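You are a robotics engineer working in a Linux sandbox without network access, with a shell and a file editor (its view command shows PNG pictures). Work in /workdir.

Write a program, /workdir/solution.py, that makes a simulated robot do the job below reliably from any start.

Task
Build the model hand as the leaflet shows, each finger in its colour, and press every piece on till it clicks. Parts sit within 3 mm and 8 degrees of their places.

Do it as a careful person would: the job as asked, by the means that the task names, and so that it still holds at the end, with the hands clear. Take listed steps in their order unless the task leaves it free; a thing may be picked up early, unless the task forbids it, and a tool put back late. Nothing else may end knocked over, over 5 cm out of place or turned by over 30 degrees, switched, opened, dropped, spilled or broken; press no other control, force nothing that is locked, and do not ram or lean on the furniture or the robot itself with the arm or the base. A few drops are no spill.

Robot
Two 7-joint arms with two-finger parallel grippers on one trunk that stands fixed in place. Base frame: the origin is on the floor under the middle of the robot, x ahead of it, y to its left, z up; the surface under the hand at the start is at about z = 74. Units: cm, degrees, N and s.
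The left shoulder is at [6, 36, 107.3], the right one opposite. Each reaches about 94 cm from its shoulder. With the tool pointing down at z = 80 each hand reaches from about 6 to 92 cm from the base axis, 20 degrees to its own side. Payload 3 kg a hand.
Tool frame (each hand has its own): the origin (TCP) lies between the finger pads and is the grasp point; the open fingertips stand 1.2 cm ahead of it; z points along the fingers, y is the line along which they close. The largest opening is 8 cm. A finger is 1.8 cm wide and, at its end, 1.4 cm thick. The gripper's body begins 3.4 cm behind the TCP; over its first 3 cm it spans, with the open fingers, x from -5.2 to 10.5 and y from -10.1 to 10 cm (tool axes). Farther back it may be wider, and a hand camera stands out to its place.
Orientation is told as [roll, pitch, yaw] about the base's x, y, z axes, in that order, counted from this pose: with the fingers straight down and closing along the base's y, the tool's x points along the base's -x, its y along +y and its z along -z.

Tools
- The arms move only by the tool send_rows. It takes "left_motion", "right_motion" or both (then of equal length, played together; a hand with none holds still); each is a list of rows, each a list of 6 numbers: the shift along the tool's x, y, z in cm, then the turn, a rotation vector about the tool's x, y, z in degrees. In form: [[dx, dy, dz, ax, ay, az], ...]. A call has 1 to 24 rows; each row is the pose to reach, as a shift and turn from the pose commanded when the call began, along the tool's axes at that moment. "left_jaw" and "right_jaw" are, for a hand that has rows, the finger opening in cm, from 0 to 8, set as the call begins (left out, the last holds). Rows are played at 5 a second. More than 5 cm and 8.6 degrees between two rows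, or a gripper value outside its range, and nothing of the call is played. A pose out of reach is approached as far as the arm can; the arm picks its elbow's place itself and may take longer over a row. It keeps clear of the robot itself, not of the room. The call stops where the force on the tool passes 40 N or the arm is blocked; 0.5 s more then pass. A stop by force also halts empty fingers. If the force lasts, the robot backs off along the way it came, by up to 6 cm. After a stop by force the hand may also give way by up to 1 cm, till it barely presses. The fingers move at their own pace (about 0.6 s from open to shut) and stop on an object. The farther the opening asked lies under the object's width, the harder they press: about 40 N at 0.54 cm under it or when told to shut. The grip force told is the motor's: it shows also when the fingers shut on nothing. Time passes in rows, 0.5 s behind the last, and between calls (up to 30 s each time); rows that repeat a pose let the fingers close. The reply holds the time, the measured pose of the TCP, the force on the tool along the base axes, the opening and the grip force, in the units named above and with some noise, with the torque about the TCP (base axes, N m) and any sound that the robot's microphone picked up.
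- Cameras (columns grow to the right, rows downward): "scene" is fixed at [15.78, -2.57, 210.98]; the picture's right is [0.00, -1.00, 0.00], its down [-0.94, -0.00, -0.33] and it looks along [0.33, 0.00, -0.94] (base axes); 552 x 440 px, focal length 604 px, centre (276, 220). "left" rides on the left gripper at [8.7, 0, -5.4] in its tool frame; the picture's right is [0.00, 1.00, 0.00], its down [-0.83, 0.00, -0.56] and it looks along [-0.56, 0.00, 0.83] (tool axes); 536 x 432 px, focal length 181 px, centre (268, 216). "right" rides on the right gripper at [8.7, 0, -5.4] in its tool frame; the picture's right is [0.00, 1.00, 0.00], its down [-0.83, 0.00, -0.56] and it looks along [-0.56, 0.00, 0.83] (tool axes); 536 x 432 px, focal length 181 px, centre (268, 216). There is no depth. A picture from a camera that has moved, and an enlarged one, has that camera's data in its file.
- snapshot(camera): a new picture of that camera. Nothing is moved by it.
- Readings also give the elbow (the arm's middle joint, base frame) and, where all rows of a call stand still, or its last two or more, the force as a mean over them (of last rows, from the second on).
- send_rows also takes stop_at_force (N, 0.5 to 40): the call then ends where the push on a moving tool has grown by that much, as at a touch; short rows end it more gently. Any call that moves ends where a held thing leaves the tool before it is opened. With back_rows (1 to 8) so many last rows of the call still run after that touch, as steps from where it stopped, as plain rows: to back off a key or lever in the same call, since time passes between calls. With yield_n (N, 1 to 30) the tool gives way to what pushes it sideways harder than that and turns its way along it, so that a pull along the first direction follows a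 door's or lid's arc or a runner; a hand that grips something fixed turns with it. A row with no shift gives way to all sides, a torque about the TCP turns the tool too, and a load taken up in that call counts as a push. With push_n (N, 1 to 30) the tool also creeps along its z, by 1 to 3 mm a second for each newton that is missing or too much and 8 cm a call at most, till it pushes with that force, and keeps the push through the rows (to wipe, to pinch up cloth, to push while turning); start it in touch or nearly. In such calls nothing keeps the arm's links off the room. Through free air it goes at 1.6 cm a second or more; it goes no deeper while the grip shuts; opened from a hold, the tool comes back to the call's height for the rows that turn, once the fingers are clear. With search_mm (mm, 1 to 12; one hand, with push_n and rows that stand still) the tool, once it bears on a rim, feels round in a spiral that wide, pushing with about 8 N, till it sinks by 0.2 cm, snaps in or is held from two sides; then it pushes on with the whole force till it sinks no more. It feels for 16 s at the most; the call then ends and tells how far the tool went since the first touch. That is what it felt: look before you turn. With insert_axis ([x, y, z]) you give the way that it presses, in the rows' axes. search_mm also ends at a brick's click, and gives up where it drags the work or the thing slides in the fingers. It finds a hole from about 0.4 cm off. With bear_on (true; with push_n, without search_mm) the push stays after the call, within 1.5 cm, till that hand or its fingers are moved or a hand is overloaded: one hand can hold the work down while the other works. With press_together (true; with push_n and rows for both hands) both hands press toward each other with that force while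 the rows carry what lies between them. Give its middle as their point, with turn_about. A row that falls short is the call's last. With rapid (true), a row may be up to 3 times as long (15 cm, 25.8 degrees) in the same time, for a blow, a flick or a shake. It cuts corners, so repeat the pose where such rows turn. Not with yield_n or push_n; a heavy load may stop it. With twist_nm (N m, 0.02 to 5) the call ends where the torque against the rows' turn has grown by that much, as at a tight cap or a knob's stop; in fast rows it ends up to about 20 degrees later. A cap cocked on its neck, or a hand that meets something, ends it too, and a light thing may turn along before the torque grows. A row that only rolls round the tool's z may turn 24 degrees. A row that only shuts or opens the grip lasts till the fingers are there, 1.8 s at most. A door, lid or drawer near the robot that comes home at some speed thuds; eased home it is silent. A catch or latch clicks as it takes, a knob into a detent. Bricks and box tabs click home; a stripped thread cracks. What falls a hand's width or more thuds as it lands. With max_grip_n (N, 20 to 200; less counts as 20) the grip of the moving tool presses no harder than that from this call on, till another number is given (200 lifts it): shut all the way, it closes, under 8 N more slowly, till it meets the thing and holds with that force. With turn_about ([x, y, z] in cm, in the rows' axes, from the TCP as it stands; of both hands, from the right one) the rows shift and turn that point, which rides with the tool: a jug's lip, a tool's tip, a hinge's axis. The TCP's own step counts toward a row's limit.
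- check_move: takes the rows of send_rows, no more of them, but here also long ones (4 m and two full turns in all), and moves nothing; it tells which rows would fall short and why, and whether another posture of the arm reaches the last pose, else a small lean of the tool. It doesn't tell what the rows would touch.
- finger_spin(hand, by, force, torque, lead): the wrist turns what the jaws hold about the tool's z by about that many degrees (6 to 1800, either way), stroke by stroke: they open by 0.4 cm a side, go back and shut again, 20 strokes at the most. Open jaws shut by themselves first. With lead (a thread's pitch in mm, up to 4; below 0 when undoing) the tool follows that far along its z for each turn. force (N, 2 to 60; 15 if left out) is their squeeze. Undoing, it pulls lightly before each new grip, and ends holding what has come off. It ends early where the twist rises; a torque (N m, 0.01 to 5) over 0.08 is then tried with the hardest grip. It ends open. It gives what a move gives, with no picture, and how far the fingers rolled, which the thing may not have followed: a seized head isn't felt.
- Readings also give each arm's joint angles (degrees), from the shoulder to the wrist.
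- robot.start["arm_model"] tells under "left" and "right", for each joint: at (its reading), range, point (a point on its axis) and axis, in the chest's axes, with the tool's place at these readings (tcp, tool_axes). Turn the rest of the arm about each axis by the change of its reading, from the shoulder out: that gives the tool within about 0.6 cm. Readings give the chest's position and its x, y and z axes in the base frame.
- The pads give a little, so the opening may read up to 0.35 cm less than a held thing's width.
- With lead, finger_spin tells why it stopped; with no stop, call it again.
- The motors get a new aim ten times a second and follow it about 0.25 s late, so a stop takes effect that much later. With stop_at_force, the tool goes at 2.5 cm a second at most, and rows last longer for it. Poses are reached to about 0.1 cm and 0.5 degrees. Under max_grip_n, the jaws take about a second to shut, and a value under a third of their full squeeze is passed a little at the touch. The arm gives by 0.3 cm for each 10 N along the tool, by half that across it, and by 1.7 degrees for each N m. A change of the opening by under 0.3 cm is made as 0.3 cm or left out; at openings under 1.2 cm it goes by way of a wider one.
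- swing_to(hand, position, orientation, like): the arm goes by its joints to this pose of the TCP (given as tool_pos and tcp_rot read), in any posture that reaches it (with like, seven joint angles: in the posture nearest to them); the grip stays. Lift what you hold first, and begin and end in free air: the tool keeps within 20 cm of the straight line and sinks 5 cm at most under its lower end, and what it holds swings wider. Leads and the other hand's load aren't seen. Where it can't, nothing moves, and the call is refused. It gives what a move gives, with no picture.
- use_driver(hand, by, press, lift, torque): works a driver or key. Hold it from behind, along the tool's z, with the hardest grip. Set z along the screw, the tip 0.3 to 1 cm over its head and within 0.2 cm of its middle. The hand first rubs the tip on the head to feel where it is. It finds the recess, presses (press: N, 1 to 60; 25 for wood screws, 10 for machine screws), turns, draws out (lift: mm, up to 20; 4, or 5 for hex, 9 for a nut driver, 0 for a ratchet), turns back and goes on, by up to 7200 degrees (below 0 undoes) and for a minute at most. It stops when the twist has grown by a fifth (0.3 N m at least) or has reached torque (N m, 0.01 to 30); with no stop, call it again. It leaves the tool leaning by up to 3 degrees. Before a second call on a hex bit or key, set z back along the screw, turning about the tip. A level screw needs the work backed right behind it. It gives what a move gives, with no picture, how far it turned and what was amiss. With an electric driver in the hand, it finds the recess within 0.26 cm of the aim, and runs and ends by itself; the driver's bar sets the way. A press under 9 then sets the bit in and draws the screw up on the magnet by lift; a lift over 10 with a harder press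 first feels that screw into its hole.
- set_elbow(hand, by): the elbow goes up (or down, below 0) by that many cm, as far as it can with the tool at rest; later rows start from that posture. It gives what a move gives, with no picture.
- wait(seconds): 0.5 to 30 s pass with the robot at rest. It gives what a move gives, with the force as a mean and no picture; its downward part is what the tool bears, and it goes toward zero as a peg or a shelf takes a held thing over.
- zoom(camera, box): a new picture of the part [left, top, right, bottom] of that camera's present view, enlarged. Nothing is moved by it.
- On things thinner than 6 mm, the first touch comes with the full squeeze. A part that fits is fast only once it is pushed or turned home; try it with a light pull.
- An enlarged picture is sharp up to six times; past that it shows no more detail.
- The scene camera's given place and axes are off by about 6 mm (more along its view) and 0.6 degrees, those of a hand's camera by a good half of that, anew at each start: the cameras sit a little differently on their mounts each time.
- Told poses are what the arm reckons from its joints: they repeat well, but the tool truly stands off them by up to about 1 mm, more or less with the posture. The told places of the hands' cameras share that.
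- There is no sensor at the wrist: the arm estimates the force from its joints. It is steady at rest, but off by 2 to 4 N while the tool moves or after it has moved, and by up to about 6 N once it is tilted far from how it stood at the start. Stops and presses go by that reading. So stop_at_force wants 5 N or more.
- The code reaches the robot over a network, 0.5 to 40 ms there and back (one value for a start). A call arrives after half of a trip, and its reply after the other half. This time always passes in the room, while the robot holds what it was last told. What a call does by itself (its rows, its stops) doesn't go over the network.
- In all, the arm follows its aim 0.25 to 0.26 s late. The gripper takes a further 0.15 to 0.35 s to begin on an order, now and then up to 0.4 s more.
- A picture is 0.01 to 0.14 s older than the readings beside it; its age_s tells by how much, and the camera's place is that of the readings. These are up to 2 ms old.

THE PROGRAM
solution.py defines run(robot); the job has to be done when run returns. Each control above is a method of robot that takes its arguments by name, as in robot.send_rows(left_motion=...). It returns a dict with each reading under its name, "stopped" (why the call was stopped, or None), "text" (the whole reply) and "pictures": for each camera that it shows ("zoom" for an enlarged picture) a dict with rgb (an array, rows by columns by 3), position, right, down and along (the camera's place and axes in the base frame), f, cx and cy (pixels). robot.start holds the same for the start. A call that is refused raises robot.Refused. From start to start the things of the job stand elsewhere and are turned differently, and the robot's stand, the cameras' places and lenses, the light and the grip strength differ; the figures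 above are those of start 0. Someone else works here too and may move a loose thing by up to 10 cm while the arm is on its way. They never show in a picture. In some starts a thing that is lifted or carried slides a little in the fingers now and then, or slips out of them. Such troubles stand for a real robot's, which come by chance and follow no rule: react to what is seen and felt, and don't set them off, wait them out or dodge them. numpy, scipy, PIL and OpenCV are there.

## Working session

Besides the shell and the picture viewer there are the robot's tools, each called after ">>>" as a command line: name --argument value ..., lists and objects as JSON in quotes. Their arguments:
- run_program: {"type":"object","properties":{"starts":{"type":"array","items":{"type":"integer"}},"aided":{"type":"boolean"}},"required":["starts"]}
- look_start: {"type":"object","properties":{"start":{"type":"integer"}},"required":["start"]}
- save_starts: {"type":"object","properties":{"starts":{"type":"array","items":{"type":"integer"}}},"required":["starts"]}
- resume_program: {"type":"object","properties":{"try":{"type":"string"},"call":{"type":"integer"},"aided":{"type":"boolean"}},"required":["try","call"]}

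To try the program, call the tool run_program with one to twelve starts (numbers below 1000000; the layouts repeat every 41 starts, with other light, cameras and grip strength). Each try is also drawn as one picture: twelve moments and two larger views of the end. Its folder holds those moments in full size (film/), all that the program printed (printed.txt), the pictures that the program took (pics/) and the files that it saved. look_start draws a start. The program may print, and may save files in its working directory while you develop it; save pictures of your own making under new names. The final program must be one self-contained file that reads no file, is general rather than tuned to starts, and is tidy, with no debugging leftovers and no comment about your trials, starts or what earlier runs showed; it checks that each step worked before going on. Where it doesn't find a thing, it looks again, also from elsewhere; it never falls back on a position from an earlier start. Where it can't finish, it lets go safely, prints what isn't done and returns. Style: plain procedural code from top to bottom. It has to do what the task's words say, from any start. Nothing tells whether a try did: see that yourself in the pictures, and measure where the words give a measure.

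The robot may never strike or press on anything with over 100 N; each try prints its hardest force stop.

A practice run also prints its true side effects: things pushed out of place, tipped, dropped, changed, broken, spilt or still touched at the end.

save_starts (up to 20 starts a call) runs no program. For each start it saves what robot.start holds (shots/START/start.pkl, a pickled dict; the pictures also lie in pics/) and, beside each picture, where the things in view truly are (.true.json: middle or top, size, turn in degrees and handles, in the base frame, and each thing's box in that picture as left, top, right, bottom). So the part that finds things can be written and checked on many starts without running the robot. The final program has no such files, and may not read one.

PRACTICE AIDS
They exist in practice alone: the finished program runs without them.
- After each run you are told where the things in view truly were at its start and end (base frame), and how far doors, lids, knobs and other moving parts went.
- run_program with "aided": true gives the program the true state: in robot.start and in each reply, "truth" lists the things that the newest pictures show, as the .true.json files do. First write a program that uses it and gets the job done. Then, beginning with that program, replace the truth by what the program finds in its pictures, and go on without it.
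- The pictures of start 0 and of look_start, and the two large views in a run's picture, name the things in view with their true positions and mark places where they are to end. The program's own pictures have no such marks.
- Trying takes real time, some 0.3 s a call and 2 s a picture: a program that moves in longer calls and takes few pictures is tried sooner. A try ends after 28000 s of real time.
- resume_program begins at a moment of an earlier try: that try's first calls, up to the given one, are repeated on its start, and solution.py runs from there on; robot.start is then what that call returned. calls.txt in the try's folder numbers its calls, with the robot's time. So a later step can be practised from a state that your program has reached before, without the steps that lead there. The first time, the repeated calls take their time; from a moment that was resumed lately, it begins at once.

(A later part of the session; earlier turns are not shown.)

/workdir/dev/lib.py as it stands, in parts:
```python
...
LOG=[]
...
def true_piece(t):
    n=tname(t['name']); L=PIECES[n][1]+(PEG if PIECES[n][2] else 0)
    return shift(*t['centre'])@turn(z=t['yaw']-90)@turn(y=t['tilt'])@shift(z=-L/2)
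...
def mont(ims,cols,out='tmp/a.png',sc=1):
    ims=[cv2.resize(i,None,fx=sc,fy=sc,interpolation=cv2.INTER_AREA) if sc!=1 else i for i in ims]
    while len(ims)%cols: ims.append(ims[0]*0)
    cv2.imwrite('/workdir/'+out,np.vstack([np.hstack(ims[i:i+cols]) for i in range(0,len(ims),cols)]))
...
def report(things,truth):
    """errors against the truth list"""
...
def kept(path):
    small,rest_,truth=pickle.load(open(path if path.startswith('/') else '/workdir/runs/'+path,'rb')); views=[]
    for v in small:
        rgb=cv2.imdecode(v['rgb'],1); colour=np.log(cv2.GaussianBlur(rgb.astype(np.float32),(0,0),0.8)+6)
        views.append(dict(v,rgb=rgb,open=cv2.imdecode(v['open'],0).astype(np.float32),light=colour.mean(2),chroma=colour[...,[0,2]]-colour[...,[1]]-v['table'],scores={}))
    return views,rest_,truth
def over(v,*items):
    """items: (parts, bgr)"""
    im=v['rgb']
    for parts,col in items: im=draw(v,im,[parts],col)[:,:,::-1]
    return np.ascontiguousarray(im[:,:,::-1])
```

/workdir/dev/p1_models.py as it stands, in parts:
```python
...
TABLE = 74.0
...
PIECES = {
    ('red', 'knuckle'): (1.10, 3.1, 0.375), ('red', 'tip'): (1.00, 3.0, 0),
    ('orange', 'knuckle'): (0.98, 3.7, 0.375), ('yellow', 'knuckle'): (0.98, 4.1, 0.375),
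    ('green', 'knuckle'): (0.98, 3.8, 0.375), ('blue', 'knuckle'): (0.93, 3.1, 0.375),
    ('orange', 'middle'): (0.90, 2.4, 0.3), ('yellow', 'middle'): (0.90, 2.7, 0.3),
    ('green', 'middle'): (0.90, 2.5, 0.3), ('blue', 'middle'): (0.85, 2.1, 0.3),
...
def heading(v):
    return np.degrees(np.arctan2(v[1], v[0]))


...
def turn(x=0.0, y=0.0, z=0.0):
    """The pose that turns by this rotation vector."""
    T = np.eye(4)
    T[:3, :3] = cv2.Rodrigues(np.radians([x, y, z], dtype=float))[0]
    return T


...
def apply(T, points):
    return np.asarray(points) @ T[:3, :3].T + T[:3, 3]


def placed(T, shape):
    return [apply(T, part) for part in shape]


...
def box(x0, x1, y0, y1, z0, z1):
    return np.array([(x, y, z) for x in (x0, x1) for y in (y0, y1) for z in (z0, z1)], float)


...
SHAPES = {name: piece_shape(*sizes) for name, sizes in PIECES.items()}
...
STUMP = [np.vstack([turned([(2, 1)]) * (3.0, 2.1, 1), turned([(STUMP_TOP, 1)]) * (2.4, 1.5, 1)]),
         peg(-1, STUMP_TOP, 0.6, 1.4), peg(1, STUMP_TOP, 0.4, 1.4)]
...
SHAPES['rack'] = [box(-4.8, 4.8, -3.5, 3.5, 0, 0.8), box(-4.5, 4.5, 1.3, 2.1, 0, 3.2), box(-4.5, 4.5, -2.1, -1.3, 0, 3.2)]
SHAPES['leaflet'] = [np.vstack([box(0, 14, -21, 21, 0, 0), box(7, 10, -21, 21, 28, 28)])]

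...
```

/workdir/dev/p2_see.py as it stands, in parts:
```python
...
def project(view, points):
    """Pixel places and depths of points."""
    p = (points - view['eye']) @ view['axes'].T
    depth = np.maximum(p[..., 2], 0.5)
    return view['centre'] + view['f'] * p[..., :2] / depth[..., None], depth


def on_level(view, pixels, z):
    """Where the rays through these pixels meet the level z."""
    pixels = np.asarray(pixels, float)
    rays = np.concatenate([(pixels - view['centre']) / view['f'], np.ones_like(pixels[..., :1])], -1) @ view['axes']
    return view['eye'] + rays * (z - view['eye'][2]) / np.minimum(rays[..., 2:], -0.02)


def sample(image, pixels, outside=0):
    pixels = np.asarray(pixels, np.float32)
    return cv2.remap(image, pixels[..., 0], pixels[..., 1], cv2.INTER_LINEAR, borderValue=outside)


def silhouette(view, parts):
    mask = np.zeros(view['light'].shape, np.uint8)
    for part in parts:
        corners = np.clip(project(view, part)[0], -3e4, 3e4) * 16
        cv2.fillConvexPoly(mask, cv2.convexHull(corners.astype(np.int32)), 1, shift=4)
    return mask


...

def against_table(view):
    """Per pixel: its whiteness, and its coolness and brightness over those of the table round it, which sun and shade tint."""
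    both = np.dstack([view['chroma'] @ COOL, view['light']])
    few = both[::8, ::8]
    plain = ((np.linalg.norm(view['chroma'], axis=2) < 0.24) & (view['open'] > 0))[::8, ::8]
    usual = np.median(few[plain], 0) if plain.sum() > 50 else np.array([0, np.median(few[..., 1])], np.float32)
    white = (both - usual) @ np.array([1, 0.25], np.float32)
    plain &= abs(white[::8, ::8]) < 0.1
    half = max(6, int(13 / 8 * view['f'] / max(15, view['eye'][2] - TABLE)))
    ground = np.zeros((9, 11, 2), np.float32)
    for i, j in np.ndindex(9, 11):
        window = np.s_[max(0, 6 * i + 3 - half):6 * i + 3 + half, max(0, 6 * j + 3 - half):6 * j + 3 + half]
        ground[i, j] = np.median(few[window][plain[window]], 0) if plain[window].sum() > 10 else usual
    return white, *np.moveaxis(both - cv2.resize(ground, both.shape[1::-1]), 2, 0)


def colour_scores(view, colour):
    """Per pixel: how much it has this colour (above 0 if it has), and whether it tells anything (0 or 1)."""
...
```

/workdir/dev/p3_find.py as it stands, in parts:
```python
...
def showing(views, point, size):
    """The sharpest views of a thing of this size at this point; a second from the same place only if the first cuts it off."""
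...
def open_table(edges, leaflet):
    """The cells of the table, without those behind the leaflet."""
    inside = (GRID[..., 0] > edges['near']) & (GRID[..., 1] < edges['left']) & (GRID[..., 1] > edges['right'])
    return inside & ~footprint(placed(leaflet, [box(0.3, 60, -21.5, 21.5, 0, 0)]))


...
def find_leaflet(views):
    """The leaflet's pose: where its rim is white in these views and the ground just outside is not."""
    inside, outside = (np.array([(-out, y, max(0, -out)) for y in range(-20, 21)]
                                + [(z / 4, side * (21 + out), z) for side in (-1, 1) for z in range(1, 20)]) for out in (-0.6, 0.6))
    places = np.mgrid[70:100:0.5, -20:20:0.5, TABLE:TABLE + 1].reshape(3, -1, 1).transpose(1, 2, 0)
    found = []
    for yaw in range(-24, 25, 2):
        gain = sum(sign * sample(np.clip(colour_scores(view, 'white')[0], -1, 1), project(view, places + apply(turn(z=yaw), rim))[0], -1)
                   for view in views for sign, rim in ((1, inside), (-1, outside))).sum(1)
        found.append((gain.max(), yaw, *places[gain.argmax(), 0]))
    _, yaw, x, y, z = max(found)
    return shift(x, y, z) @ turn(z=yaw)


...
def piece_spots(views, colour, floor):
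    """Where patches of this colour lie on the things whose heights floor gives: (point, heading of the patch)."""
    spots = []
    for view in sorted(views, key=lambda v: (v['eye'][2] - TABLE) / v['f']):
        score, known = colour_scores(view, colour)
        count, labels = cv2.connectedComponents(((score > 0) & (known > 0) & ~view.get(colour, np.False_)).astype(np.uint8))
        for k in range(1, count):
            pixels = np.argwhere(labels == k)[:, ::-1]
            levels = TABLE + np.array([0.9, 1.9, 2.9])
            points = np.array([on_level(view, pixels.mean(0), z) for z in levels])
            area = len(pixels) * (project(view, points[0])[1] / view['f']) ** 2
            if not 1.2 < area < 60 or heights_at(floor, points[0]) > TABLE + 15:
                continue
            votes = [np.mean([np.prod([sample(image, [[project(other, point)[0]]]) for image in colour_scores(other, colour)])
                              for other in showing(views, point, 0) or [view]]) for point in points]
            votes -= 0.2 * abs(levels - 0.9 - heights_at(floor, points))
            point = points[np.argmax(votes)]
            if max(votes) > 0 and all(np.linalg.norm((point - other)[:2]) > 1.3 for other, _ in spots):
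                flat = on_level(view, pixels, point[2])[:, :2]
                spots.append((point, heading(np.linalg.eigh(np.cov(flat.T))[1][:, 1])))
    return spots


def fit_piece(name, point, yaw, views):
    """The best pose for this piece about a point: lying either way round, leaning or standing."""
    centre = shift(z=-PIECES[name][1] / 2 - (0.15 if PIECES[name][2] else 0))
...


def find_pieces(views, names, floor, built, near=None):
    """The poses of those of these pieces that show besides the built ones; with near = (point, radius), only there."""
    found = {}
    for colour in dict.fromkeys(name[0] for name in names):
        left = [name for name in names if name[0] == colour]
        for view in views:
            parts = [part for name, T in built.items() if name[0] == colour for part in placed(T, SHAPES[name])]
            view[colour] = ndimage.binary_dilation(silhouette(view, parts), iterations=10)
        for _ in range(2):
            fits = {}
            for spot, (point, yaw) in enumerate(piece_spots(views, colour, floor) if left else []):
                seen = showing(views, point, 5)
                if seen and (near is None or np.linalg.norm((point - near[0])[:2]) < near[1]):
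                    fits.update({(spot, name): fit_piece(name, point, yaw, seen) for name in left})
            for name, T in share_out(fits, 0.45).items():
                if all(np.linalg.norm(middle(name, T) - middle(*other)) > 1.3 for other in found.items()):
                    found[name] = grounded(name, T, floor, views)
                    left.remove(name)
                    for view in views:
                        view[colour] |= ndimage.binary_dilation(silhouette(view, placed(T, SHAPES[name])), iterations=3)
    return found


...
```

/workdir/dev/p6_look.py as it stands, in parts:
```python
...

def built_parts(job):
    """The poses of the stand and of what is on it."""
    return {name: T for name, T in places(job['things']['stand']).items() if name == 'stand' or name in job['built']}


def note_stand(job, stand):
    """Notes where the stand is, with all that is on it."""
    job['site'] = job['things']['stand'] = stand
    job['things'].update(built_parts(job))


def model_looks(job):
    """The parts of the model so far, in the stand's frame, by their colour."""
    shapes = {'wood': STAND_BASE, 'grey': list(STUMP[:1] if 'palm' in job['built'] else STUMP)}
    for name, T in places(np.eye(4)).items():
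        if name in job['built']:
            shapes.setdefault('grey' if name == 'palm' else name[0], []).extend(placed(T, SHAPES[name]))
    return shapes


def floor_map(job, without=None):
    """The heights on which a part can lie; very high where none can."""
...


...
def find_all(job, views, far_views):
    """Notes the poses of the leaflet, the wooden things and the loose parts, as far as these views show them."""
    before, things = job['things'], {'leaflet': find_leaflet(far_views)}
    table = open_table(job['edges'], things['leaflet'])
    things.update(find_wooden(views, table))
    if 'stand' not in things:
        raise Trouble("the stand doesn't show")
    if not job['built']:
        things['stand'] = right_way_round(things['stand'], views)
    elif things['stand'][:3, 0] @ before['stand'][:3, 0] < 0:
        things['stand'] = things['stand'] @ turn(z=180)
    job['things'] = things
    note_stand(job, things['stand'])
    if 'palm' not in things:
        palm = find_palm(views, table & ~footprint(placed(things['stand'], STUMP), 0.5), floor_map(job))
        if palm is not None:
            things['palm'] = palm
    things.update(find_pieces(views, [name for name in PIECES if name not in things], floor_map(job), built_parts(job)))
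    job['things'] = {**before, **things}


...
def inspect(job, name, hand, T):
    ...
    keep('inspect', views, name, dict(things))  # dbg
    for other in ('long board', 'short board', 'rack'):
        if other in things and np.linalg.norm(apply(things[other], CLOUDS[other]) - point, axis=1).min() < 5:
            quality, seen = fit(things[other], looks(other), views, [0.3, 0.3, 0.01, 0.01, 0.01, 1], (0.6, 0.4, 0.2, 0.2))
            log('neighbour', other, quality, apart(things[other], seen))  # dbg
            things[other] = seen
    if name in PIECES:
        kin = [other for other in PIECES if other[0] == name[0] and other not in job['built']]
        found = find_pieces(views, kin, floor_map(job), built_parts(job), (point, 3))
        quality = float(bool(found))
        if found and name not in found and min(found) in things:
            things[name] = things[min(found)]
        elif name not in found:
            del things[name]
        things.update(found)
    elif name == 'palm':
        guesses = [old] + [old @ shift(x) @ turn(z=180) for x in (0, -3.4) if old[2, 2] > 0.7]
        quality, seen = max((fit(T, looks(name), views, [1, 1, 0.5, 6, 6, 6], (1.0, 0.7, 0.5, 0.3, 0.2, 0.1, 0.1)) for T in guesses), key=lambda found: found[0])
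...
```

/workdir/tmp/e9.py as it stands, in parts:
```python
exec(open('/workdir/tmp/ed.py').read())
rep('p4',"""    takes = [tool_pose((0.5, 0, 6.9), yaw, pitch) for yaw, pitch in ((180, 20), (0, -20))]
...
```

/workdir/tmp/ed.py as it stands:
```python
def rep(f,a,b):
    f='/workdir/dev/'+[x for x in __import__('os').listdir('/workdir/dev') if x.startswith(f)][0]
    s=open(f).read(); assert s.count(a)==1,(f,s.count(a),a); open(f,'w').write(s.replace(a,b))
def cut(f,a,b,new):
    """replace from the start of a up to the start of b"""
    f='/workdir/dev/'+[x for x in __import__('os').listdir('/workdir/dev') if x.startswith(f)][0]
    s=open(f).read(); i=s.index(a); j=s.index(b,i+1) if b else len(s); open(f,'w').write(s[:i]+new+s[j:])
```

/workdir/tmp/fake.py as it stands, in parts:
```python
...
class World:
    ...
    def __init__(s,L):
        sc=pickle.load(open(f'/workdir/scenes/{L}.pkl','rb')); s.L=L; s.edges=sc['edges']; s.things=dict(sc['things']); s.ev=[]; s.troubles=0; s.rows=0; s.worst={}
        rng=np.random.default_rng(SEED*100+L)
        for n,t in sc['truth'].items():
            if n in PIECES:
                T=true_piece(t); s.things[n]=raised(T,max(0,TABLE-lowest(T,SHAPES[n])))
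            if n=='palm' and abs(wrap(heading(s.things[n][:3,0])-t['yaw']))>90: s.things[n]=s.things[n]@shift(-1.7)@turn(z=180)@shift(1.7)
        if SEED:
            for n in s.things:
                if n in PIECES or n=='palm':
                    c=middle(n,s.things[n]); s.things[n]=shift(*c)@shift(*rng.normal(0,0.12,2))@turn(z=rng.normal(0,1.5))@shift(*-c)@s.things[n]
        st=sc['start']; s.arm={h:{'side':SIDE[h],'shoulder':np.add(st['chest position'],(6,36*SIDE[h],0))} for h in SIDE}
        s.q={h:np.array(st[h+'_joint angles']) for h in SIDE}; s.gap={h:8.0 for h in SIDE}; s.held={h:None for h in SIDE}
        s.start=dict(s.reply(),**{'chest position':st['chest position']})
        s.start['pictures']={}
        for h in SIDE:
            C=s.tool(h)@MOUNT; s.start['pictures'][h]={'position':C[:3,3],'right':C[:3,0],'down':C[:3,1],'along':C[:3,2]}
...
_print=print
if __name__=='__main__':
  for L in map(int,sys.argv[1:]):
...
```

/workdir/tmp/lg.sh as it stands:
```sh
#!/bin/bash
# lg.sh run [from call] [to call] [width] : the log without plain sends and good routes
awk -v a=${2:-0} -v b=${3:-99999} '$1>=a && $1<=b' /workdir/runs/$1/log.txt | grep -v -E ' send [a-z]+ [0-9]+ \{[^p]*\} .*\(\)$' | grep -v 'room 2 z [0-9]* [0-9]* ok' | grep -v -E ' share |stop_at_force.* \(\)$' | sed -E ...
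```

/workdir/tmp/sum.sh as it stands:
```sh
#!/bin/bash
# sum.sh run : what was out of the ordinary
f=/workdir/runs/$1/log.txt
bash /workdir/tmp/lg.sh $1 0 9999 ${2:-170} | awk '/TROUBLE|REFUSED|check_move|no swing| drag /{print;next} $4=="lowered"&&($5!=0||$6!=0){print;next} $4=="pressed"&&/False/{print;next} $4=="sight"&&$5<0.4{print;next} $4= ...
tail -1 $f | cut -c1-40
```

```bash
cd /workdir; bash tmp/sum.sh 036_start118; grep surveyed runs/036_start118/log.txt | sed -E 's/ +/ /g; s/\[ /[/g' | cut -c1-1700 | head -3; ls runs/036_start118/*survey*; cat tmp/o4.txt | sed -E 's/aside\([a-z]+ /as(/g; s/stand:site//; s/ +/ /g' | grep -E 'HIT|TROUBLE|GAVE|CRASH|SEAT|cost[5-9]|cost[0-9]{4}|sw(L)?(0|-)'; wc -l tmp/o4.txt
```

```text
77 t111 r159 plan palm 450.15 (right (53 45) 5.33)
120 t163 r227 lowered 0 1 [-0.05 0.18 1.2 ]
122 t166 r231 lowered 0 -1 [0.05 -0.18 1.35]
124 t169 r236 lowered 1 0 [0.21 0.01 1.33]
126 t173 r242 lowered -1 0 [-0.17 0.03 0.08]
178 t254 r331 sight 0.28 [-0.07 -0.08 -0.11] [-0. -0.01 -0. ] ((stand [47.96 -10.18 77.69] 1 0 err [0.06 -0.08 -0.11] 0.00 0))
269 t395 r480 inspected (yellow knuckle) 0.00 False ()
269 t395 r480 TROUBLE (yellow knuckle) it is not where it was seen
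355 t485 r603 TROUBLE (green knuckle) it doesn't show on the table
382 t516 r635 TROUBLE (green knuckle) it doesn't show on the table
411 t545 r675 TROUBLE (green knuckle) it doesn't show on the table
435 t569 r720 TROUBLE (green knuckle) it doesn't show on the table
459 t592 r753 TROUBLE (green knuckle) it doesn't show on the table
488 t621 r796 TROUBLE (green knuckle) it doesn't show on the table
512 t645 r833 TROUBLE (green knuckle) it doesn't show on the table
514 t653 r839 send right 15 {} [ 53.99 -
25 t22 r39 surveyed {near:21.50 left:53.00 right:-66.50} ((leaflet [71.5 -1.5 77.8] 2 0) (long board [63.4 13.51 77.8 ] 90 0) (short board [60. -36.77 77.8 ] 87 0) (stand [52.52 -14.73 77.8 ] 83 0 err [-0.28 -0.23 0. ] 83.00 0) (rack [76.31 -29.64 77.8 ] 90 0) (rk [55.48 17.89 75.07] 190 90 err [-0.12 -0.01 -0.03] -170.00 90) (rt [68.28 -17.98 74.97] 260 90 err [-0.12 0.02 0.07] -101.00 92) (ok [55.64 30.91 74.95] 162 90 err [-0.16 0.01 0.05] 161.00 90) (ot [52.6 17.02 74.81] -8 90 err [-0.1 0.02 0.01] -9.00 92) (om [64.19 0.31 74.87] 42 90 err [-0.11 0.01 -0.03] 42.00 89) (yk [70.23 -48.81 74.95] 179 90 err [-0.17 0.19 0.05] 179.00 90) (yt [41.55 -23.48 74.81] 257 90 err [-0.15 0.02 0.01] -103.00 92) (gm [65.96 4.78 75.77] 40 90 err [-0.14 0.18 -0.03] 40.00 89) (gt [46.2 3.9 74.81] 3 90 err [-0.1 0. 0.01] 2.00 92) (bt [46.31 17.91 74.76] 150 90 err [-0.09 0.01 0.06] 151.00 93) (bm [54.47 3.98 74.82] 96 90 err [-0.13 -0.02 0.02] 95.00 89) (bk [58.66 -41.49 75.8 ] -80 90 err [-0.14 0.11 -0.1 ] -81.00 86))
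71 t94 r145 surveyed {near:21.50 left:53.00 right:-66.50} ((leaflet [71. 11.5 77.8] 0 0) (long board [63.39 13.37 77.8 ] 90 0) (short board [60.06 -36.78 77.8 ] 87 0) (rack [76.49 -29.88 77.8 ] 90 0) (rk [55.55 17.84 75.07] 190 90 err [-0.05 -0.06 -0.03] -170.00 90) (rt [68.3 -17.93 74.97] 260 90 err [-0.1 0.07 0.07] -101.00 92) (ok [55.68 30.67 74.95] 162 90 err [-0.12 -0.23 0.05] 161.00 90) (ot [52.68 17. 74.81] -8 90 err [-0.02 0. 0.01] -9.00 92) (om [63.7 0.85 74.87] 220 90 err [-0.6 0.55 -0.03] 42.00 89) (yk [70.26 -48.9 74.95] 179 90 err [-0.14 0.1 0.05] 179.00 90) (yt [41.61 -23.49 74.81] 257 90 err [-0.09 0.01 0.01] -103.00 92) (gm [65.54 5.19 76.04] 210 68 err [-0.56 0.59 0.24] 40.00 89) (gt [46.28 3.98 74.81] 2 90 err [-0.02 0.08 0.01] 2.00 92) (bt [46.31 17.88 74.76] 150 90 err [-0.09 -0.02 0.06] 151.00 93) (bm [54.46 4.05 74.83] 95 90 err [-0.14 0.05 0.03] 95.00 89) (bk [59.47 -41.24 76.59] 196 17 err [0.67 0.36 0.69] -81.00 86) (stand [47.88 -10.16 77.8 ] 1 0 err [-0.02 -0.06 0. ] 1.00 0) (palm [92.23 -21.07 78.78] 83 1 err [-0.07 0.13 0.08] 83.00 0) (ym [74.12 -14.41 74.87] 156 90 err [-0.08 0.19 -0.03] 156.00 89))
299 t418 r522 surveyed {near:21.50 left:53.00 right:-66.50} ((leaflet [75. 12. 77.8] 2 0) (long board [63.35 13.35 77.8 ] 90 0) (short board [60.03 -36.82 77.8 ] 87 0) (rack [76.33 -29.69 77.8 ] 90 0) (ot [52.64 16.95 74.81] -8 90 err [-0.06 -0.05 0.01] -9.00 92) (om [64.21 0.36 74.87] 42 90 err [-0.09 0.06 -0.03] 42.00 89) (yt [73.88 -14.96 74.81] 157 90 err [32.18 8.54 0.01] -103.00 92) (gm [66.03 4.55 75.77] 40 90 err [-0.07 -0.05 -0.03] 40.00 89) (gt [46.21 3.89 74.81] 2 90 err [-0.09 -0.01 0.01] 2.00 92) (bt [46.31 17.9 74.76] 150 90 err [-0.09 0. 0.06] 151.00 93) (bm [54.44 3.91 74.82] 96 90 err [-0.16 -0.09 0.02] 95.00 89) (bk [59.27 -41.16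 76.05] 65 126 err [0.47 0.44 0.15] -81.00 86) (stand [47.61 -10.23 77.8 ] 1 0 err [-0.29 -0.03 0. ] 1.00 0) (ym [74.12 -14.41 74.87] 156 90 err [-0.08 0.19 -0.03] 156.00 89) (palm [45.91 -10.25 84.95] 1 0 err [-0.29 -0.05 -0.05] 1.00 0) (rk [40.81 -10.31 85.75] 20 0 err [-0.29 -0.11 -0.05] -7.00 1) (rt [40.81 -10.31 88.4 ] 20 0 err [-0.29 -0.11 0.1 ] 56.00 1) (ok [44.16 -10.27 90.85] 20 0 err [-0.24 -0.07 0.05] -57.00 1) (yk [64.17 -54.98 74.95] 251 90 err [-0.13 0.32 -0.05] -111.00 89))
runs/036_start118/k025_survey.pkl
runs/036_start118/k071_survey.pkl
runs/036_start118/k299_survey.pkl
runs/036_start118/k355_survey.pkl
runs/036_start118/k382_survey.pkl
runs/036_start118/k411_survey.pkl
runs/036_start118/k435_survey.pkl
runs/036_start118/k459_survey.pkl
runs/036_start118/k488_survey.pkl
runs/036_start118/k512_survey.pkl
13 built 15 60s | [46. -6.] | palm:as(46) | rt:as(54) | ok:sw | bk:sw | om:as(75),sw | bm:sw,cost393,SEAT456,as(32) | bt:sw | sw
0 built 15 60s | [48. -2.] | palm:drag,handover | rt:as(84),swL | ok:sw | bk:as(27) | ym:sw | gm:cost387,SEAT472,as(38) | ot:SEAT465,as(73),swL | bt:sw
2 built 15 56s | [ 48. -10.] | palm:handover | rt:sw,as(47) | yk:sw | gk:as(87) | om:TROUBLE[the right hand didn't get there: out of reach],sw,cost359,as(56) | gt:SEAT137
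1 built 15 86s | [48. 0.] | palm:handover | rk:as(63) | rt:as(82),swL | yk:sw | gk:sw | bk:sw,cost481,as(29),sw1.4 | ym:swL | bm:cost507,as(30),sw | yt:as(90) | gt:as(32)
8 built 15 57s | [48. -4.] | rk:sw | bk:as(30) | ym:as(25) | gm:as(30) | ot:sw0.4
9 built 15 69s | [41. 0.] | palm:drag,handover | rk:as(62),sw | gk:sw,cost807,as(20),HIT finger -0.1 gk put_down/let_go/jaws | om:as(56) | gm:SEAT488,as(22) | ot:SEAT183,as(71) | yt:sw | bt:sw,as(24)
10 built 15 66s | [48. 0.] | palm:drag,handover | rk:as(47),swL | ok:sw,sw,as(25) | yk:sw,cost632 | ym:sw | bm:as(26) | ot:sw0.3,as(83),swL1.1,sw,swL | yt:sw,sw | gt:as(16)
11 built 15 66s | [39. -2.] | palm:drag,handover,sw | rt:as(51) | yk:as(72) | ot:sw,SEAT240,as(82),swL | sw
14 built 15 69s | [42. 0.] | palm:handover | rt:sw,sw | gk:as(22) | bk:cost830,as(16) | om:as(57) | ym:as(14) | ot:SEAT121 | yt:as(20) | bt:as(22)
15 built 15 68s | [48. 2.] | palm:cost376,handover,sw | rt:as(50),swL | om:cost335,as(60) | ym:swL | gm:SEAT102 | ot:as(59) | yt:sw | bt:sw-0.0,as(25),swL0.8
17 built 15 61s | [ 48. -10.] | palm:handover | rt:as(54),swL | yk:sw | gk:as(44) | bk:as(46) | om:as(82) | gm:as(25) | bm:sw | bt:sw0.6
20 built 15 102s | [39. 8.] | palm:handover | rk:as(73) | rt:as(69) | yk:HIT arms -0.9 line_up/travel/follow | bk:sw | om:as(68),swL | ym:sw | ot:as(92),swL | bt:as(38)
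23 built 15 69s | [48. -6.] | palm:drag,handover,sw | rt:as(58),swL,sw | yk:as(537),sw | gk:cost394 | ym:sw | gm:SEAT103 | bm:as(43) | gt:sw
26 tmp/o4.txt
```

```bash
cd /workdir; cat > tmp/t6.py <<'EOF'
exec(open('/workdir/dev/lib.py').read())
views,_,truth=kept(sys.argv[1]); far=[views[1],views[7]]
T=find_leaflet(far); print(T[:3,3],heading(T[:3,0]))
ims=[over(v,(placed(T,SHAPES['leaflet']),(255,0,255))) for v in far]
ims+=[cv2.cvtColor((127+127*np.clip(colour_scores(v,'white')[0],-1,1)).astype(np.uint8),cv2.COLOR_GRAY2BGR) for v in far]
mont(ims,2)
EOF
python tmp/t6.py 036_start118/k025_survey.pkl
```

```text
[71.5 -1.5 74. ] 2.0
```

View /workdir/tmp/a.png

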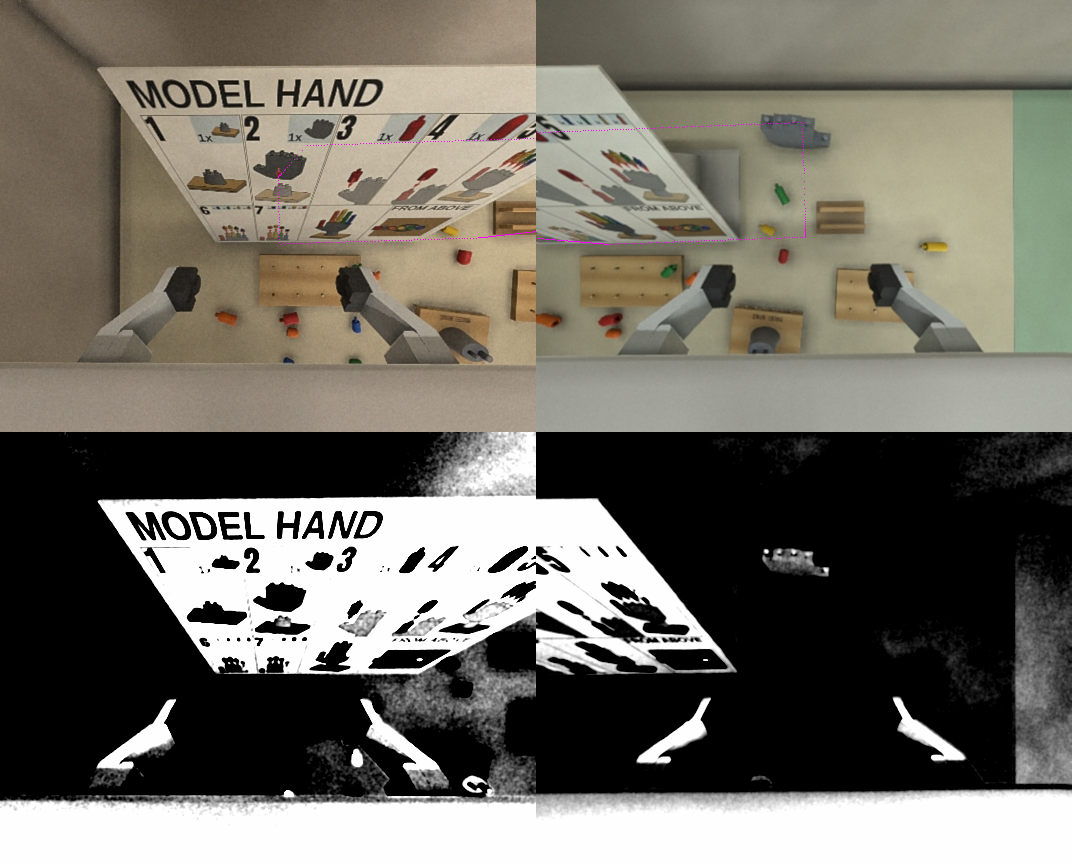

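```bash
cd /workdir; cat > tmp/t7.py <<'EOF'
exec(open('/workdir/dev/lib.py').read())
views,_,truth=kept('036_start118/k025_survey.pkl'); L,R=views[1],views[7]
print(L['eye'],R['eye'])
a,b,b2=on_level(L,(217,241),74),on_level(L,(419,241),74),on_level(R,(204,240),74); print(a,b,b2)
for v,p,y in((L,(98,68),a[1]),(R,(64,67),b2[1])):
    q=on_level(v,p,74); s=(y-v['eye'][1])/(q[1]-v['eye'][1]); print(v['eye']+s*(q-v['eye']))
for L in range(41):
    sc=pickle.load(open(f'scenes/{L}.pkl','rb')); T=sc['things']['leaflet']; print(L,T[:2,3],round(heading(T[:3,0])),end=' | ')
print(); fs=sorted(glob.glob('/workdir/runs/*/k02*_survey.pkl')); print(len(fs),[f.split('/')[3] for f in fs])
EOF
python tmp/t7.py
```

```text
[ 76.77  22.03 112.32] [ 76.81 -22.25 112.56]
[71.25 32.68 74.  ] [ 71.43 -10.    74.  ] [71.54 -8.62 74.  ]
[ 85.94  32.68 100.94]
[ 86.76  -8.62 100.43]
0 [81.5  6. ] 0 | 1 [87. 10.] 2 | 2 [86.5  2. ] 0 | 3 [86.  5.] -2 | 4 [86.5  1.5] 2 | 5 [87.  1.] -2 | 6 [86.5  6.5] 0 | 7 [81.5  9. ] 0 | 8 [81.5  6.5] 0 | 9 [86.5  1.5] 0 | 10 [87.  12.5] 2 | 11 [82.   6.5] 0 | 12 [86.5  8.5] 0 | 13 [87.5 11.5] 2 | 14 [89.5  3.5] 6 | 15 [87.5  1.5] 0 | 16 [82.5  1.5] 2 | 17 [81.  7.] 0 | 18 [86.5  2. ] 0 | 19 [87.5  2.5] 0 | 20 [82.5  2.5] 0 | 21 [87.5 13. ] 2 | 22 [86.5  2. ] 0 | 23 [82.   4.5] 0 | 24 [82. 11.] 2 | 25 [81.5  2. ] 0 | 26 [82.5 10. ] 2 | 27 [86.5  2. ] 0 | 28 [85.   2.5] 2 | 29 [87.  2.] 0 | 30 [82.5  8.5] 0 | 31 [81.5  9.5] 0 | 32 [86. 11.] 6 | 33 [87. 11.] 2 | 34 [86.5  2. ] 0 | 35 [85.5 13. ] 4 | 36 [71.  10.5] 0 | 37 [82.5  5.5] 0 | 38 [81.   1.5] 0 | 39 [82.  3.] 2 | 40 [86.  3.] 4 | 
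37 ['016_start8', '027_start2', '027_start4', '028_start0', '028_start12', '028_start36', '029_start42', '030_start47', '030_start50', '030_start51', '030_start52', '030_start54', '030_start56', '030_start57', '030_start58', '030_start60', '030_start61', '030_start62', '030_start63', '031_start64', '031_start66', '031_start67', '031_start68', '031_start69', '031_start70', '031_start73', '031_start74', '031_start75', '031_start76', '031_start78', '031_start79', '032_start80', '032_start81', '033_start82', '034_start95', '035_start91', '036_start118']
```

```bash
cd /workdir; cat > tmp/t8.py <<'EOF'
exec(open('/workdir/dev/lib.py').read())
def fl(views,lean):
    t=np.tan(np.radians(lean))
    inside, outside = (np.array([(-out, y, max(0, -out)) for y in range(-20, 21)]
                                + [(z * t, side * (21 + out), z) for side in (-1, 1) for z in range(1, 24)]) for out in (-0.6, 0.6))
    places = np.mgrid[66:94:0.5, -6:20:0.5, TABLE:TABLE + 1].reshape(3, -1, 1).transpose(1, 2, 0)
    found = []
    for yaw in range(-6, 7, 2):
        gain = sum(sign * sample(np.clip(colour_scores(view, 'white')[0], -1, 1), project(view, places + apply(turn(z=yaw), rim))[0], -1)
                   for view in views for sign, rim in ((1, inside), (-1, outside))).sum(1)
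        found.append((round(float(gain.max())), lean, yaw, *places[gain.argmax(), 0][:2].tolist()))
    return max(found)
for f in sorted(glob.glob('/workdir/runs/*/k02*_survey.pkl')):
    views,_,truth=kept(f); far=[views[1],views[7]]; s=int(f.split('/')[3].split('start')[1])
    r=[fl(far,l) for l in (10,14,18,22,26,30,34)]
    print(s,s%41,max(r),[x[0] for x in r],r[1][2:],flush=True)
EOF
python tmp/t8.py
```

```text
8 8 (241, 30, 0, 81.5, 7.0) [166, 186, 210, 227, 238, 241, 210] (0, 81.5, 6.5)
2 2 (253, 30, 0, 86.5, 2.0) [223, 224, 235, 240, 251, 253, 227] (0, 86.5, 1.5)
4 4 (228, 26, 0, 86.5, 2.0) [210, 211, 216, 220, 228, 224, 198] (2, 86.5, 1.5)
0 0 (211, 26, 0, 81.5, 6.5) [145, 166, 179, 200, 211, 209, 179] (0, 81.5, 6.0)
12 12 (264, 30, 0, 86.5, 9.5) [183, 196, 212, 241, 251, 264, 234] (0, 86.5, 8.5)
36 36 (219, 30, 0, 71.0, 12.0) [125, 130, 131, 142, 177, 219, 159] (2, 71.5, 4.0)
42 1 (185, 30, 0, 86.5, 10.5) [118, 120, 136, 160, 173, 185, 150] (2, 87.0, 9.5)
47 6 (247, 26, 0, 86.5, 7.0) [188, 209, 228, 232, 247, 243, 210] (0, 86.5, 6.5)
50 9 (264, 30, 0, 86.5, 1.5) [249, 252, 255, 255, 260, 264, 238] (0, 86.5, 1.5)
51 10 (228, 30, 0, 86.5, 13.5) [148, 154, 165, 187, 223, 228, 191] (2, 87.0, 12.5)
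52 11 (230, 26, 0, 82.0, 7.0) [153, 174, 186, 214, 230, 228, 197] (0, 82.0, 6.5)
54 13 (261, 26, 2, 87.5, 12.0) [188, 193, 210, 235, 261, 234, 218] (2, 87.5, 11.5)
56 15 (251, 22, 0, 87.5, 1.5) [224, 232, 247, 251, 248, 245, 233] (0, 87.5, 1.5)
57 16 (237, 26, 2, 82.5, 1.0) [222, 224, 230, 235, 237, 222, 224] (2, 82.5, 1.0)
58 17 (203, 26, 0, 81.0, 8.0) [125, 138, 154, 183, 203, 186, 179] (0, 81.0, 7.0)
60 19 (229, 22, 0, 87.5, 2.5) [217, 223, 229, 229, 227, 212, 205] (0, 87.5, 2.5)
61 20 (174, 26, 0, 82.0, 2.5) [149, 158, 162, 167, 174, 164, 153] (0, 82.5, 2.5)
62 21 (228, 30, 0, 87.0, 14.0) [146, 149, 166, 189, 216, 228, 180] (2, 87.5, 11.5)
63 22 (233, 26, 0, 86.5, 2.0) [212, 213, 219, 223, 233, 229, 201] (0, 86.5, 2.0)
64 23 (240, 26, 0, 82.0, 4.5) [180, 191, 209, 229, 240, 223, 203] (0, 82.0, 4.5)
66 25 (256, 30, 0, 81.5, 2.0) [222, 224, 233, 244, 253, 256, 227] (0, 81.5, 1.5)
67 26 (231, 26, 0, 82.5, 11.0) [161, 165, 179, 200, 231, 223, 204] (2, 82.5, 10.0)
68 27 (189, 26, 0, 86.5, 2.0) [163, 173, 183, 180, 189, 188, 180] (0, 86.5, 2.0)
69 28 (201, 26, 0, 85.0, 2.5) [183, 187, 190, 197, 201, 196, 184] (2, 85.0, 2.0)
70 29 (215, 22, 0, 87.0, 2.0) [201, 206, 213, 215, 214, 199, 194] (0, 87.0, 2.0)
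73 32 (208, 30, 4, 85.5, 12.0) [157, 155, 167, 188, 207, 208, 175] (6, 86.0, 11.0)
74 33 (240, 30, 0, 86.5, 12.0) [153, 162, 175, 193, 219, 240, 191] (2, 87.0, 11.0)
75 34 (259, 30, 0, 86.5, 2.0) [231, 232, 244, 247, 256, 259, 232] (0, 86.5, 2.0)
76 35 (200, 26, 4, 85.5, 13.5) [122, 128, 145, 169, 200, 196, 162] (2, 85.5, 12.0)
78 37 (254, 26, 0, 82.5, 5.5) [191, 206, 222, 240, 254, 226, 224] (0, 82.5, 5.0)
79 38 (217, 26, 0, 81.0, 1.5) [177, 192, 204, 206, 217, 213, 191] (0, 81.0, 1.5)
80 39 (197, 26, 2, 82.0, 3.0) [166, 176, 186, 188, 197, 191, 182] (2, 82.5, 3.0)
81 40 (250, 26, 4, 86.0, 3.0) [230, 238, 243, 244, 250, 230, 223] (4, 86.0, 3.0)
82 0 (251, 30, 0, 81.5, 7.0) [178, 193, 214, 239, 250, 251, 223] (0, 81.5, 6.0)
95 13 (215, 26, 2, 87.5, 12.5) [150, 153, 169, 186, 215, 203, 178] (2, 87.5, 12.0)
91 9 (252, 30, 0, 86.5, 2.0) [232, 236, 236, 241, 250, 252, 229] (2, 87.0, 1.5)
118 36 (196, 30, 0, 71.0, 12.0) [102, 104, 103, 115, 153, 196, 144] (2, 71.5, -1.5)
```

```bash
cd /workdir; cat > tmp/e10.py <<'EOF'
exec(open('/workdir/tmp/ed.py').read())
rep('p1',"box(0, 14, -21, 21, 0, 0), box(7, 10, -21, 21, 28, 28)","box(0, 16, -21, 21, 0, 0), box(12.5, 15.5, -21, 21, 27, 27)")
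rep('p3',"[(z / 4, side * (21 + out), z) for side in (-1, 1) for z in range(1, 20)]","[(0.53 * z, side * (21 + out), z) for side in (-1, 1) for z in range(1, 24)]")
rep('p3',"np.mgrid[70:100:0.5, -20:20:0.5,","np.mgrid[62:100:0.5, -20:24:0.5,")
rep('p3',"for yaw in range(-24, 25, 2):","for yaw in range(-20, 21, 2):")
EOF
python tmp/e10.py; cat > tmp/t9.py <<'EOF'
exec(open('/workdir/dev/lib.py').read())
for f in sorted(glob.glob('/workdir/runs/036*/k*_survey.pkl'))[:3]+sorted(glob.glob('/workdir/runs/033*/k*_survey.pkl')):
    views,_,truth=kept(f); T=find_leaflet([views[1],views[7]]); print(f[-30:],T[:2,3],heading(T[:3,0]))
views,_,truth=kept('036_start118/k299_survey.pkl')
mont([over(v,(placed(true_piece(truth[('yellow','tip')]),SHAPES[('yellow','tip')]),(255,0,255))) for v in views[6:]],3,sc=0.8)
EOF
python tmp/t9.py
```

```text
s/036_start118/k025_survey.pkl [71.5 12. ] 0.0
s/036_start118/k071_survey.pkl [71.5 12. ] 0.0
s/036_start118/k299_survey.pkl [71.5 12. ] 0.0
ns/033_start82/k025_survey.pkl [81.5  7. ] 0.0
ns/033_start82/k321_survey.pkl [81.5  7. ] 0.0
ns/033_start82/k455_survey.pkl [81.5  7. ] 0.0
ns/033_start82/k691_survey.pkl [81.5  7. ] 0.0
```

View /workdir/tmp/a.png

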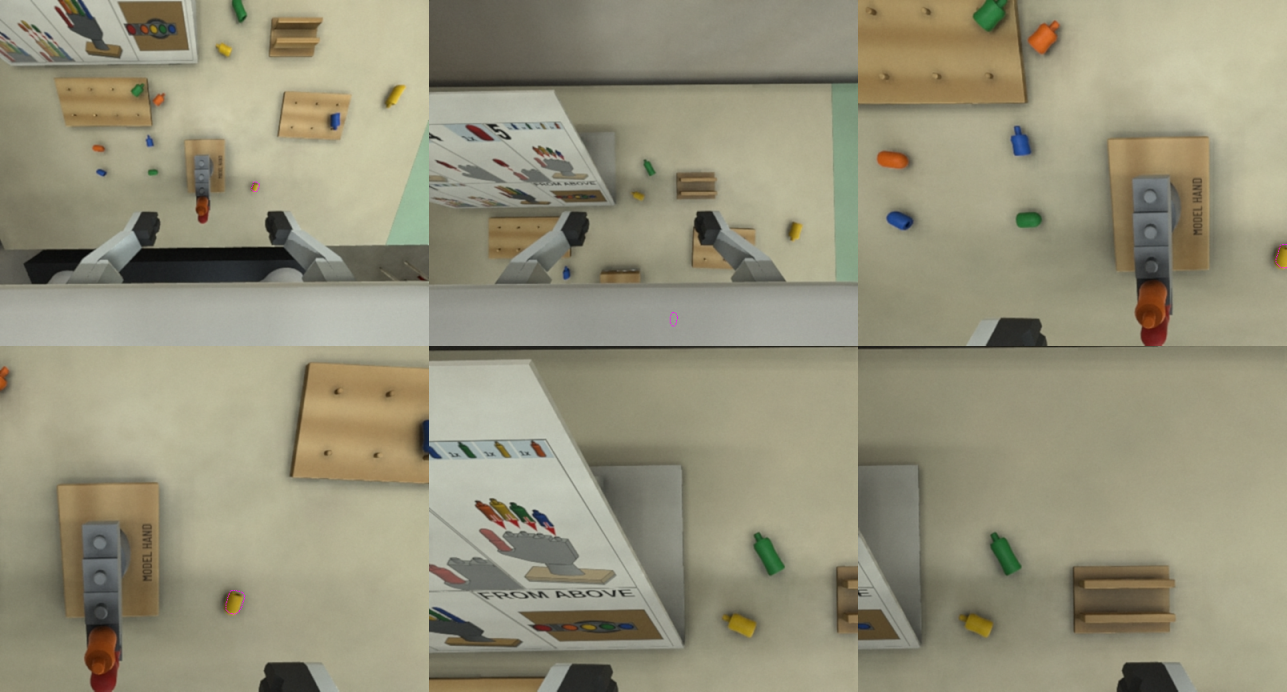

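```bash
cd /workdir; sed -i "s/box(0, 16, -21, 21, 0, 0), box(12.5/box(0, 19, -21, 21, 0, 0), box(12.5/" dev/p1_models.py; ls runs/036_start118/t*.pkl; cat > tmp/t10.py <<'EOF'
exec(open('/workdir/dev/lib.py').read())
def resurvey(run,t,k):
    job=pickle.load(open(f'/workdir/runs/{run}/{t}','rb'))[0]
    views,_,truth=kept(f'{run}/{k}'); job['things']={n:T for n,T in job['things'].items() if n not in PIECES or n in job['built']}
    LOG.clear(); find_all(job,views,[views[1],views[7]]); print([np.round(l[1],2) for l in LOG if l[0]=='share'])
    print(report(job['things'],{t['name']:t for n,t in truth.items() if n not in job['built']})); return job,views,truth
if __name__=='__main__':
    job,views,truth=resurvey('036_start118','t269.pkl','k299_survey.pkl')
    for v in views: v.pop('yellow',None)
    for p,y in piece_spots(views,'yellow',floor_map(job)): print(p,y,[fit_piece(('yellow',k),p,y,showing(views,p,5))[0] for k in ('knuckle','middle','tip')])
EOF
python tmp/t10.py
```

```text
runs/036_start118/t269.pkl
runs/036_start118/t355.pkl
runs/036_start118/t382.pkl
runs/036_start118/t411.pkl
runs/036_start118/t435.pkl
runs/036_start118/t459.pkl
runs/036_start118/t488.pkl
runs/036_start118/t512.pkl
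[array([0.68, 0.84, 0.73, 0.73]), array([0.81, 0.91]), array([], dtype=float64), array([0.8 , 0.88, 0.33]), array([0.33]), array([0.87, 0.88, 0.47]), array([], dtype=float64), array([0.83, 0.94]), array([], dtype=float64)]
stand [-0.29 -0.03] -0.3 | MISSING ('yellow', 'middle') | yellow tip [32.18  8.54  0.01] a100 t89/92 | MISSING ('green', 'knuckle') | blue knuckle [0.47 0.44 0.15] a135 t126/86
[ 73.73 -15.5   74.9 ] 74.31399011868723 [np.float64(0.284633480874623), np.float64(0.7914089782596727), np.float64(0.8088146117258298)]
[ 64.55 -55.05  74.9 ] 154.52764488833245 [np.float64(0.9104862889192742), np.float64(0.6710489449719019), np.float64(0.7469095294722303)]
```

```bash
cd /workdir; cat > tmp/sv.py <<'EOF'
"""sv.py [k-files]: the finders on stored surveys"""
exec(open('/workdir/dev/lib.py').read())
import re
def load(f):
    d=os.path.dirname(f); k=int(re.search(r'k(\d+)_',os.path.basename(f)).group(1))
    ts=[t for t in glob.glob(d+'/t[0-9]*.pkl') if int(os.path.basename(t)[1:-4])<k]
    views,_,truth=kept(f)
    if ts:
        job=pickle.load(open(max(ts,key=lambda t:int(os.path.basename(t)[1:-4])),'rb'))[0]
        job['things']={n:T for n,T in job['things'].items() if n=='stand'}
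    else:
        L=int(d.split('start')[1])%41; job={'things':{},'built':[],'edges':pickle.load(open(f'/workdir/scenes/{L}.pkl','rb'))['edges']}
        job['edges']['near']=max(21,job['edges']['near'])
    return job,views,truth
if __name__=='__main__':
  for f in sys.argv[1:]:
    job,views,truth=load(f); t0=time.time()
    try: find_all(job,views,[views[1],views[7]])
    except Trouble as e: print(f,e); continue
    r=report(job['things'],{t['name']:t for n,t in truth.items() if n not in job['built']})
    print(f[14:-11],'%.0fs'%(time.time()-t0),r,flush=True)
EOF
cat > tmp/sv.sh <<'EOF'
#!/bin/bash
export OMP_NUM_THREADS=1 OPENBLAS_NUM_THREADS=1
ls /workdir/runs/0{2[7-9],3[0-9],4[0-9],5[0-9],6[0-9]}*/k*_survey.pkl 2>/dev/null | grep -v -E '036_start118/k(4|5)' | xargs -P 2 -n 6 python /workdir/tmp/sv.py 2>&1 | sed -E 's/ +/ /g; s/\[ /[/g' | sort > /workdir/tmp/$1
EOF
pkill xargs; pkill -f fake.py; time bash tmp/sv.sh sv0.txt; cat > tmp/e11.py <<'EOF'
exec(open('/workdir/tmp/ed.py').read())
rep('p2','''def against_table''','''def hide(views, parts):
    """Marks what these parts cover in the views as telling nothing."""
    for view in views:
        view['open'] = view['open'] * (cv2.distanceTransform(1 - silhouette(view, parts), cv2.DIST_L2, 3) > view['f'] / 40)
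        view['scores'] = {}


def against_table''')
rep('p3',"""def find_pieces(views, names, floor, built, near=None):
    \"\"\"The poses of those of these pieces that show besides the built ones; with near = (point, radius), only there.\"\"\"""",
"""def find_pieces(views, names, floor, near=None):
    \"\"\"The poses of those of these pieces that show; with near = (point, radius), only there.\"\"\"""")
rep('p3',"""            parts = [part for name, T in built.items() if name[0] == colour for part in placed(T, SHAPES[name])]
            view[colour] = ndimage.binary_dilation(silhouette(view, parts), iterations=10)
""","""            view['taken'] = np.zeros(view['light'].shape, bool)
""")
rep('p3',"view[colour] |= ","view['taken'] |= ")
rep('p3',"~view.get(colour, np.False_)","~view['taken']")
cut('p6','def built_parts','def model_looks','''def note_stand(job, stand):
    """Notes where the stand is, with all that is on it."""
    job['site'] = job['things']['stand'] = stand
    job['things'].update({name: places(stand)[name] for name in job['built']})


def tall_parts(job):
    """The stump and what is on it."""
    things = job['things']
    return placed(things['stand'], STUMP) + [part for name in job['built'] for part in placed(things[name], SHAPES[name])]


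''')
rep('p6',"""    table = open_table(job['edges'], things['leaflet'])
""","""    table = open_table(job['edges'], things['leaflet'])
    hide(views, placed(things['leaflet'], SHAPES['leaflet']))
""")
rep('p6',"""    things.update(find_pieces(views, [name for name in PIECES if name not in things], floor_map(job), built_parts(job)))
""","""    hide(views, tall_parts(job))
    things.update(find_pieces(views, [name for name in PIECES if name not in things], floor_map(job)))
""")
rep('p6',"""        found = find_pieces(views, kin, floor_map(job), built_parts(job), (point, 3))
""","""        hide(views, tall_parts(job))
        found = find_pieces(views, kin, floor_map(job), (point, 3))
""")
EOF
python tmp/e11.py; grep -n built_parts dev/*.py; bash tmp/sv.sh sv1.txt; cat > tmp/svd.py <<'EOF'
import sys,re
def rd(f):
    o={}
    for l in open(f):
        k=l.split()[0]; parts=l.strip().split(' ',2)[2].split(' | ') if len(l.split())>2 else []
        keep=[]
        for p in parts:
            if p.startswith(('stand','palm')):
                v=[float(x) for x in re.findall(r'-?\d+\.?\d*',p)]
                if max(map(abs,v[:2]))<0.6 and abs(v[2 if p.startswith('stand') else 3])<3: continue
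            keep.append(re.sub(r"[(),']",'',p))
        o[k]=' | '.join(keep)
    return o
a,b=rd(sys.argv[1]),rd(sys.argv[2])
for k in b:
    if a.get(k) or b[k]: print(k,'\n   A',a.get(k),'\n   B',b[k]) if a.get(k)!=b[k] else print(k,'= ',b[k])
EOF
python tmp/svd.py tmp/sv0.txt tmp/sv1.txt | cut -c1-260
```

```text
027_start4/k154 =  MISSING palm | red knuckle [-0.02 -0.06 -0.12] a170 t84/86 | yellow knuckle [-0.17 -0.04 0.06] a11 t100/90
027_start4/k188 =  MISSING palm | red knuckle [-0. -0.02 -0.12] a171 t85/86
028_start0/k067 =  blue tip [-0.04 -0.43 0.15] a14 t103/93
028_start36/k109 =  MISSING palm | blue knuckle [0.61 -0.23 -0.06] a154 t69/86
029_start42/k228 =  red knuckle [-0.06 -0.02 -0.03] a176 t89/89
029_start42/k536 =  MISSING blue knuckle
029_start42/k560 =  MISSING blue knuckle
029_start42/k584 =  MISSING blue knuckle
029_start42/k608 =  MISSING blue knuckle
030_start50/k025 =  green middle [0.23 -0.18 0.04] a16 t79/82
030_start52/k025 =  red knuckle [-0.07 0.06 -0.03] a180 t89/90
030_start54/k025 =  palm [-0.06 -0.11 0.12] yaw 179.7 tilt 1.0/0 | green knuckle [0.01 -0.16 -0.05] a179 t90/89
030_start57/k025 =  orange knuckle [0.27 -0.06 -0.05] a179 t89/89 | green knuckle [0.33 -0.07 0.27] a11 t100/90 | green tip [0.23 -0.03 0.01] a179 t89/90
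030_start61/k025 =  yellow middle [0.36 -0.14 0.08] a12 t100/89
030_start62/k027 =  orange tip [-0.01 -0.13 0.1 ] a10 t101/92
030_start63/k025 =  green knuckle [-0.01 0.07 -0.05] a180 t89/90
031_start64/k025 =  red tip [-0.07 -0.02 0.07] a177 t90/92 | green knuckle [-0.01 -0.4 0.08] a24 t109/110
031_start74/k025 =  red knuckle [-2.93 -0.74 0.74] a78 t64/89 | red tip [2.88 0.51 0.07] a106 t90/90
031_start75/k025 =  blue tip [-0.1 -0. 0.06] a180 t90/90
031_start78/k025 =  green knuckle [0.21 0.12 -0.05] a178 t89/89
031_start79/k025 =  orange knuckle [0.07 -0.03 0.05] a180 t90/90
032_start80/k025 =  blue middle [-0.21 -0.02 -0.08] a177 t89/88 | blue tip [0.01 -0.13 0.06] a180 t90/90
032_start81/k025 =  yellow middle [-0.33 -0.1 -0.03] a177 t90/89
033_start82/k455 =  orange middle [0.04 0.03 -0.03] a178 t89/88
034_start95/k025 =  green knuckle [-0.14 0.09 -0.05] a179 t90/89
035_start91/k025 =  green middle [0.31 0.05 0.05] a16 t79/82
036_start118/k071 
   A orange middle [-0.6 0.55 -0.03] a178 t89/89 | MISSING green knuckle | green middle [-0.56 0.59 0.24] a155 t68/89 | blue knuckle [0.67 0.36 0.69] a84 t16/86 
   B orange middle [-0.6 0.55 -0.03] a178 t89/89 | green middle [-0.56 0.59 0.24] a155 t68/89 | blue knuckle [0.67 0.36 0.69] a84 t16/86
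036_start118/k299 
   A MISSING yellow middle | yellow tip [32.18 8.54 0.01] a100 t89/92 | MISSING green knuckle | blue knuckle [0.47 0.44 0.15] a135 t126/86 
   B blue knuckle [0.47 0.44 0.15] a135 t126/86
036_start118/k355 
   A MISSING yellow knuckle | MISSING yellow tip 
   B MISSING yellow knuckle
036_start118/k382 
   A MISSING yellow tip | MISSING green knuckle 
   B yellow tip [-0.17 0.15 0.16] a16 t107/92 | green tip [0.04 0.13 0.58] a77 t22/92
real	4m0.543s
user	7m23.149s
sys	0m5.529s
```

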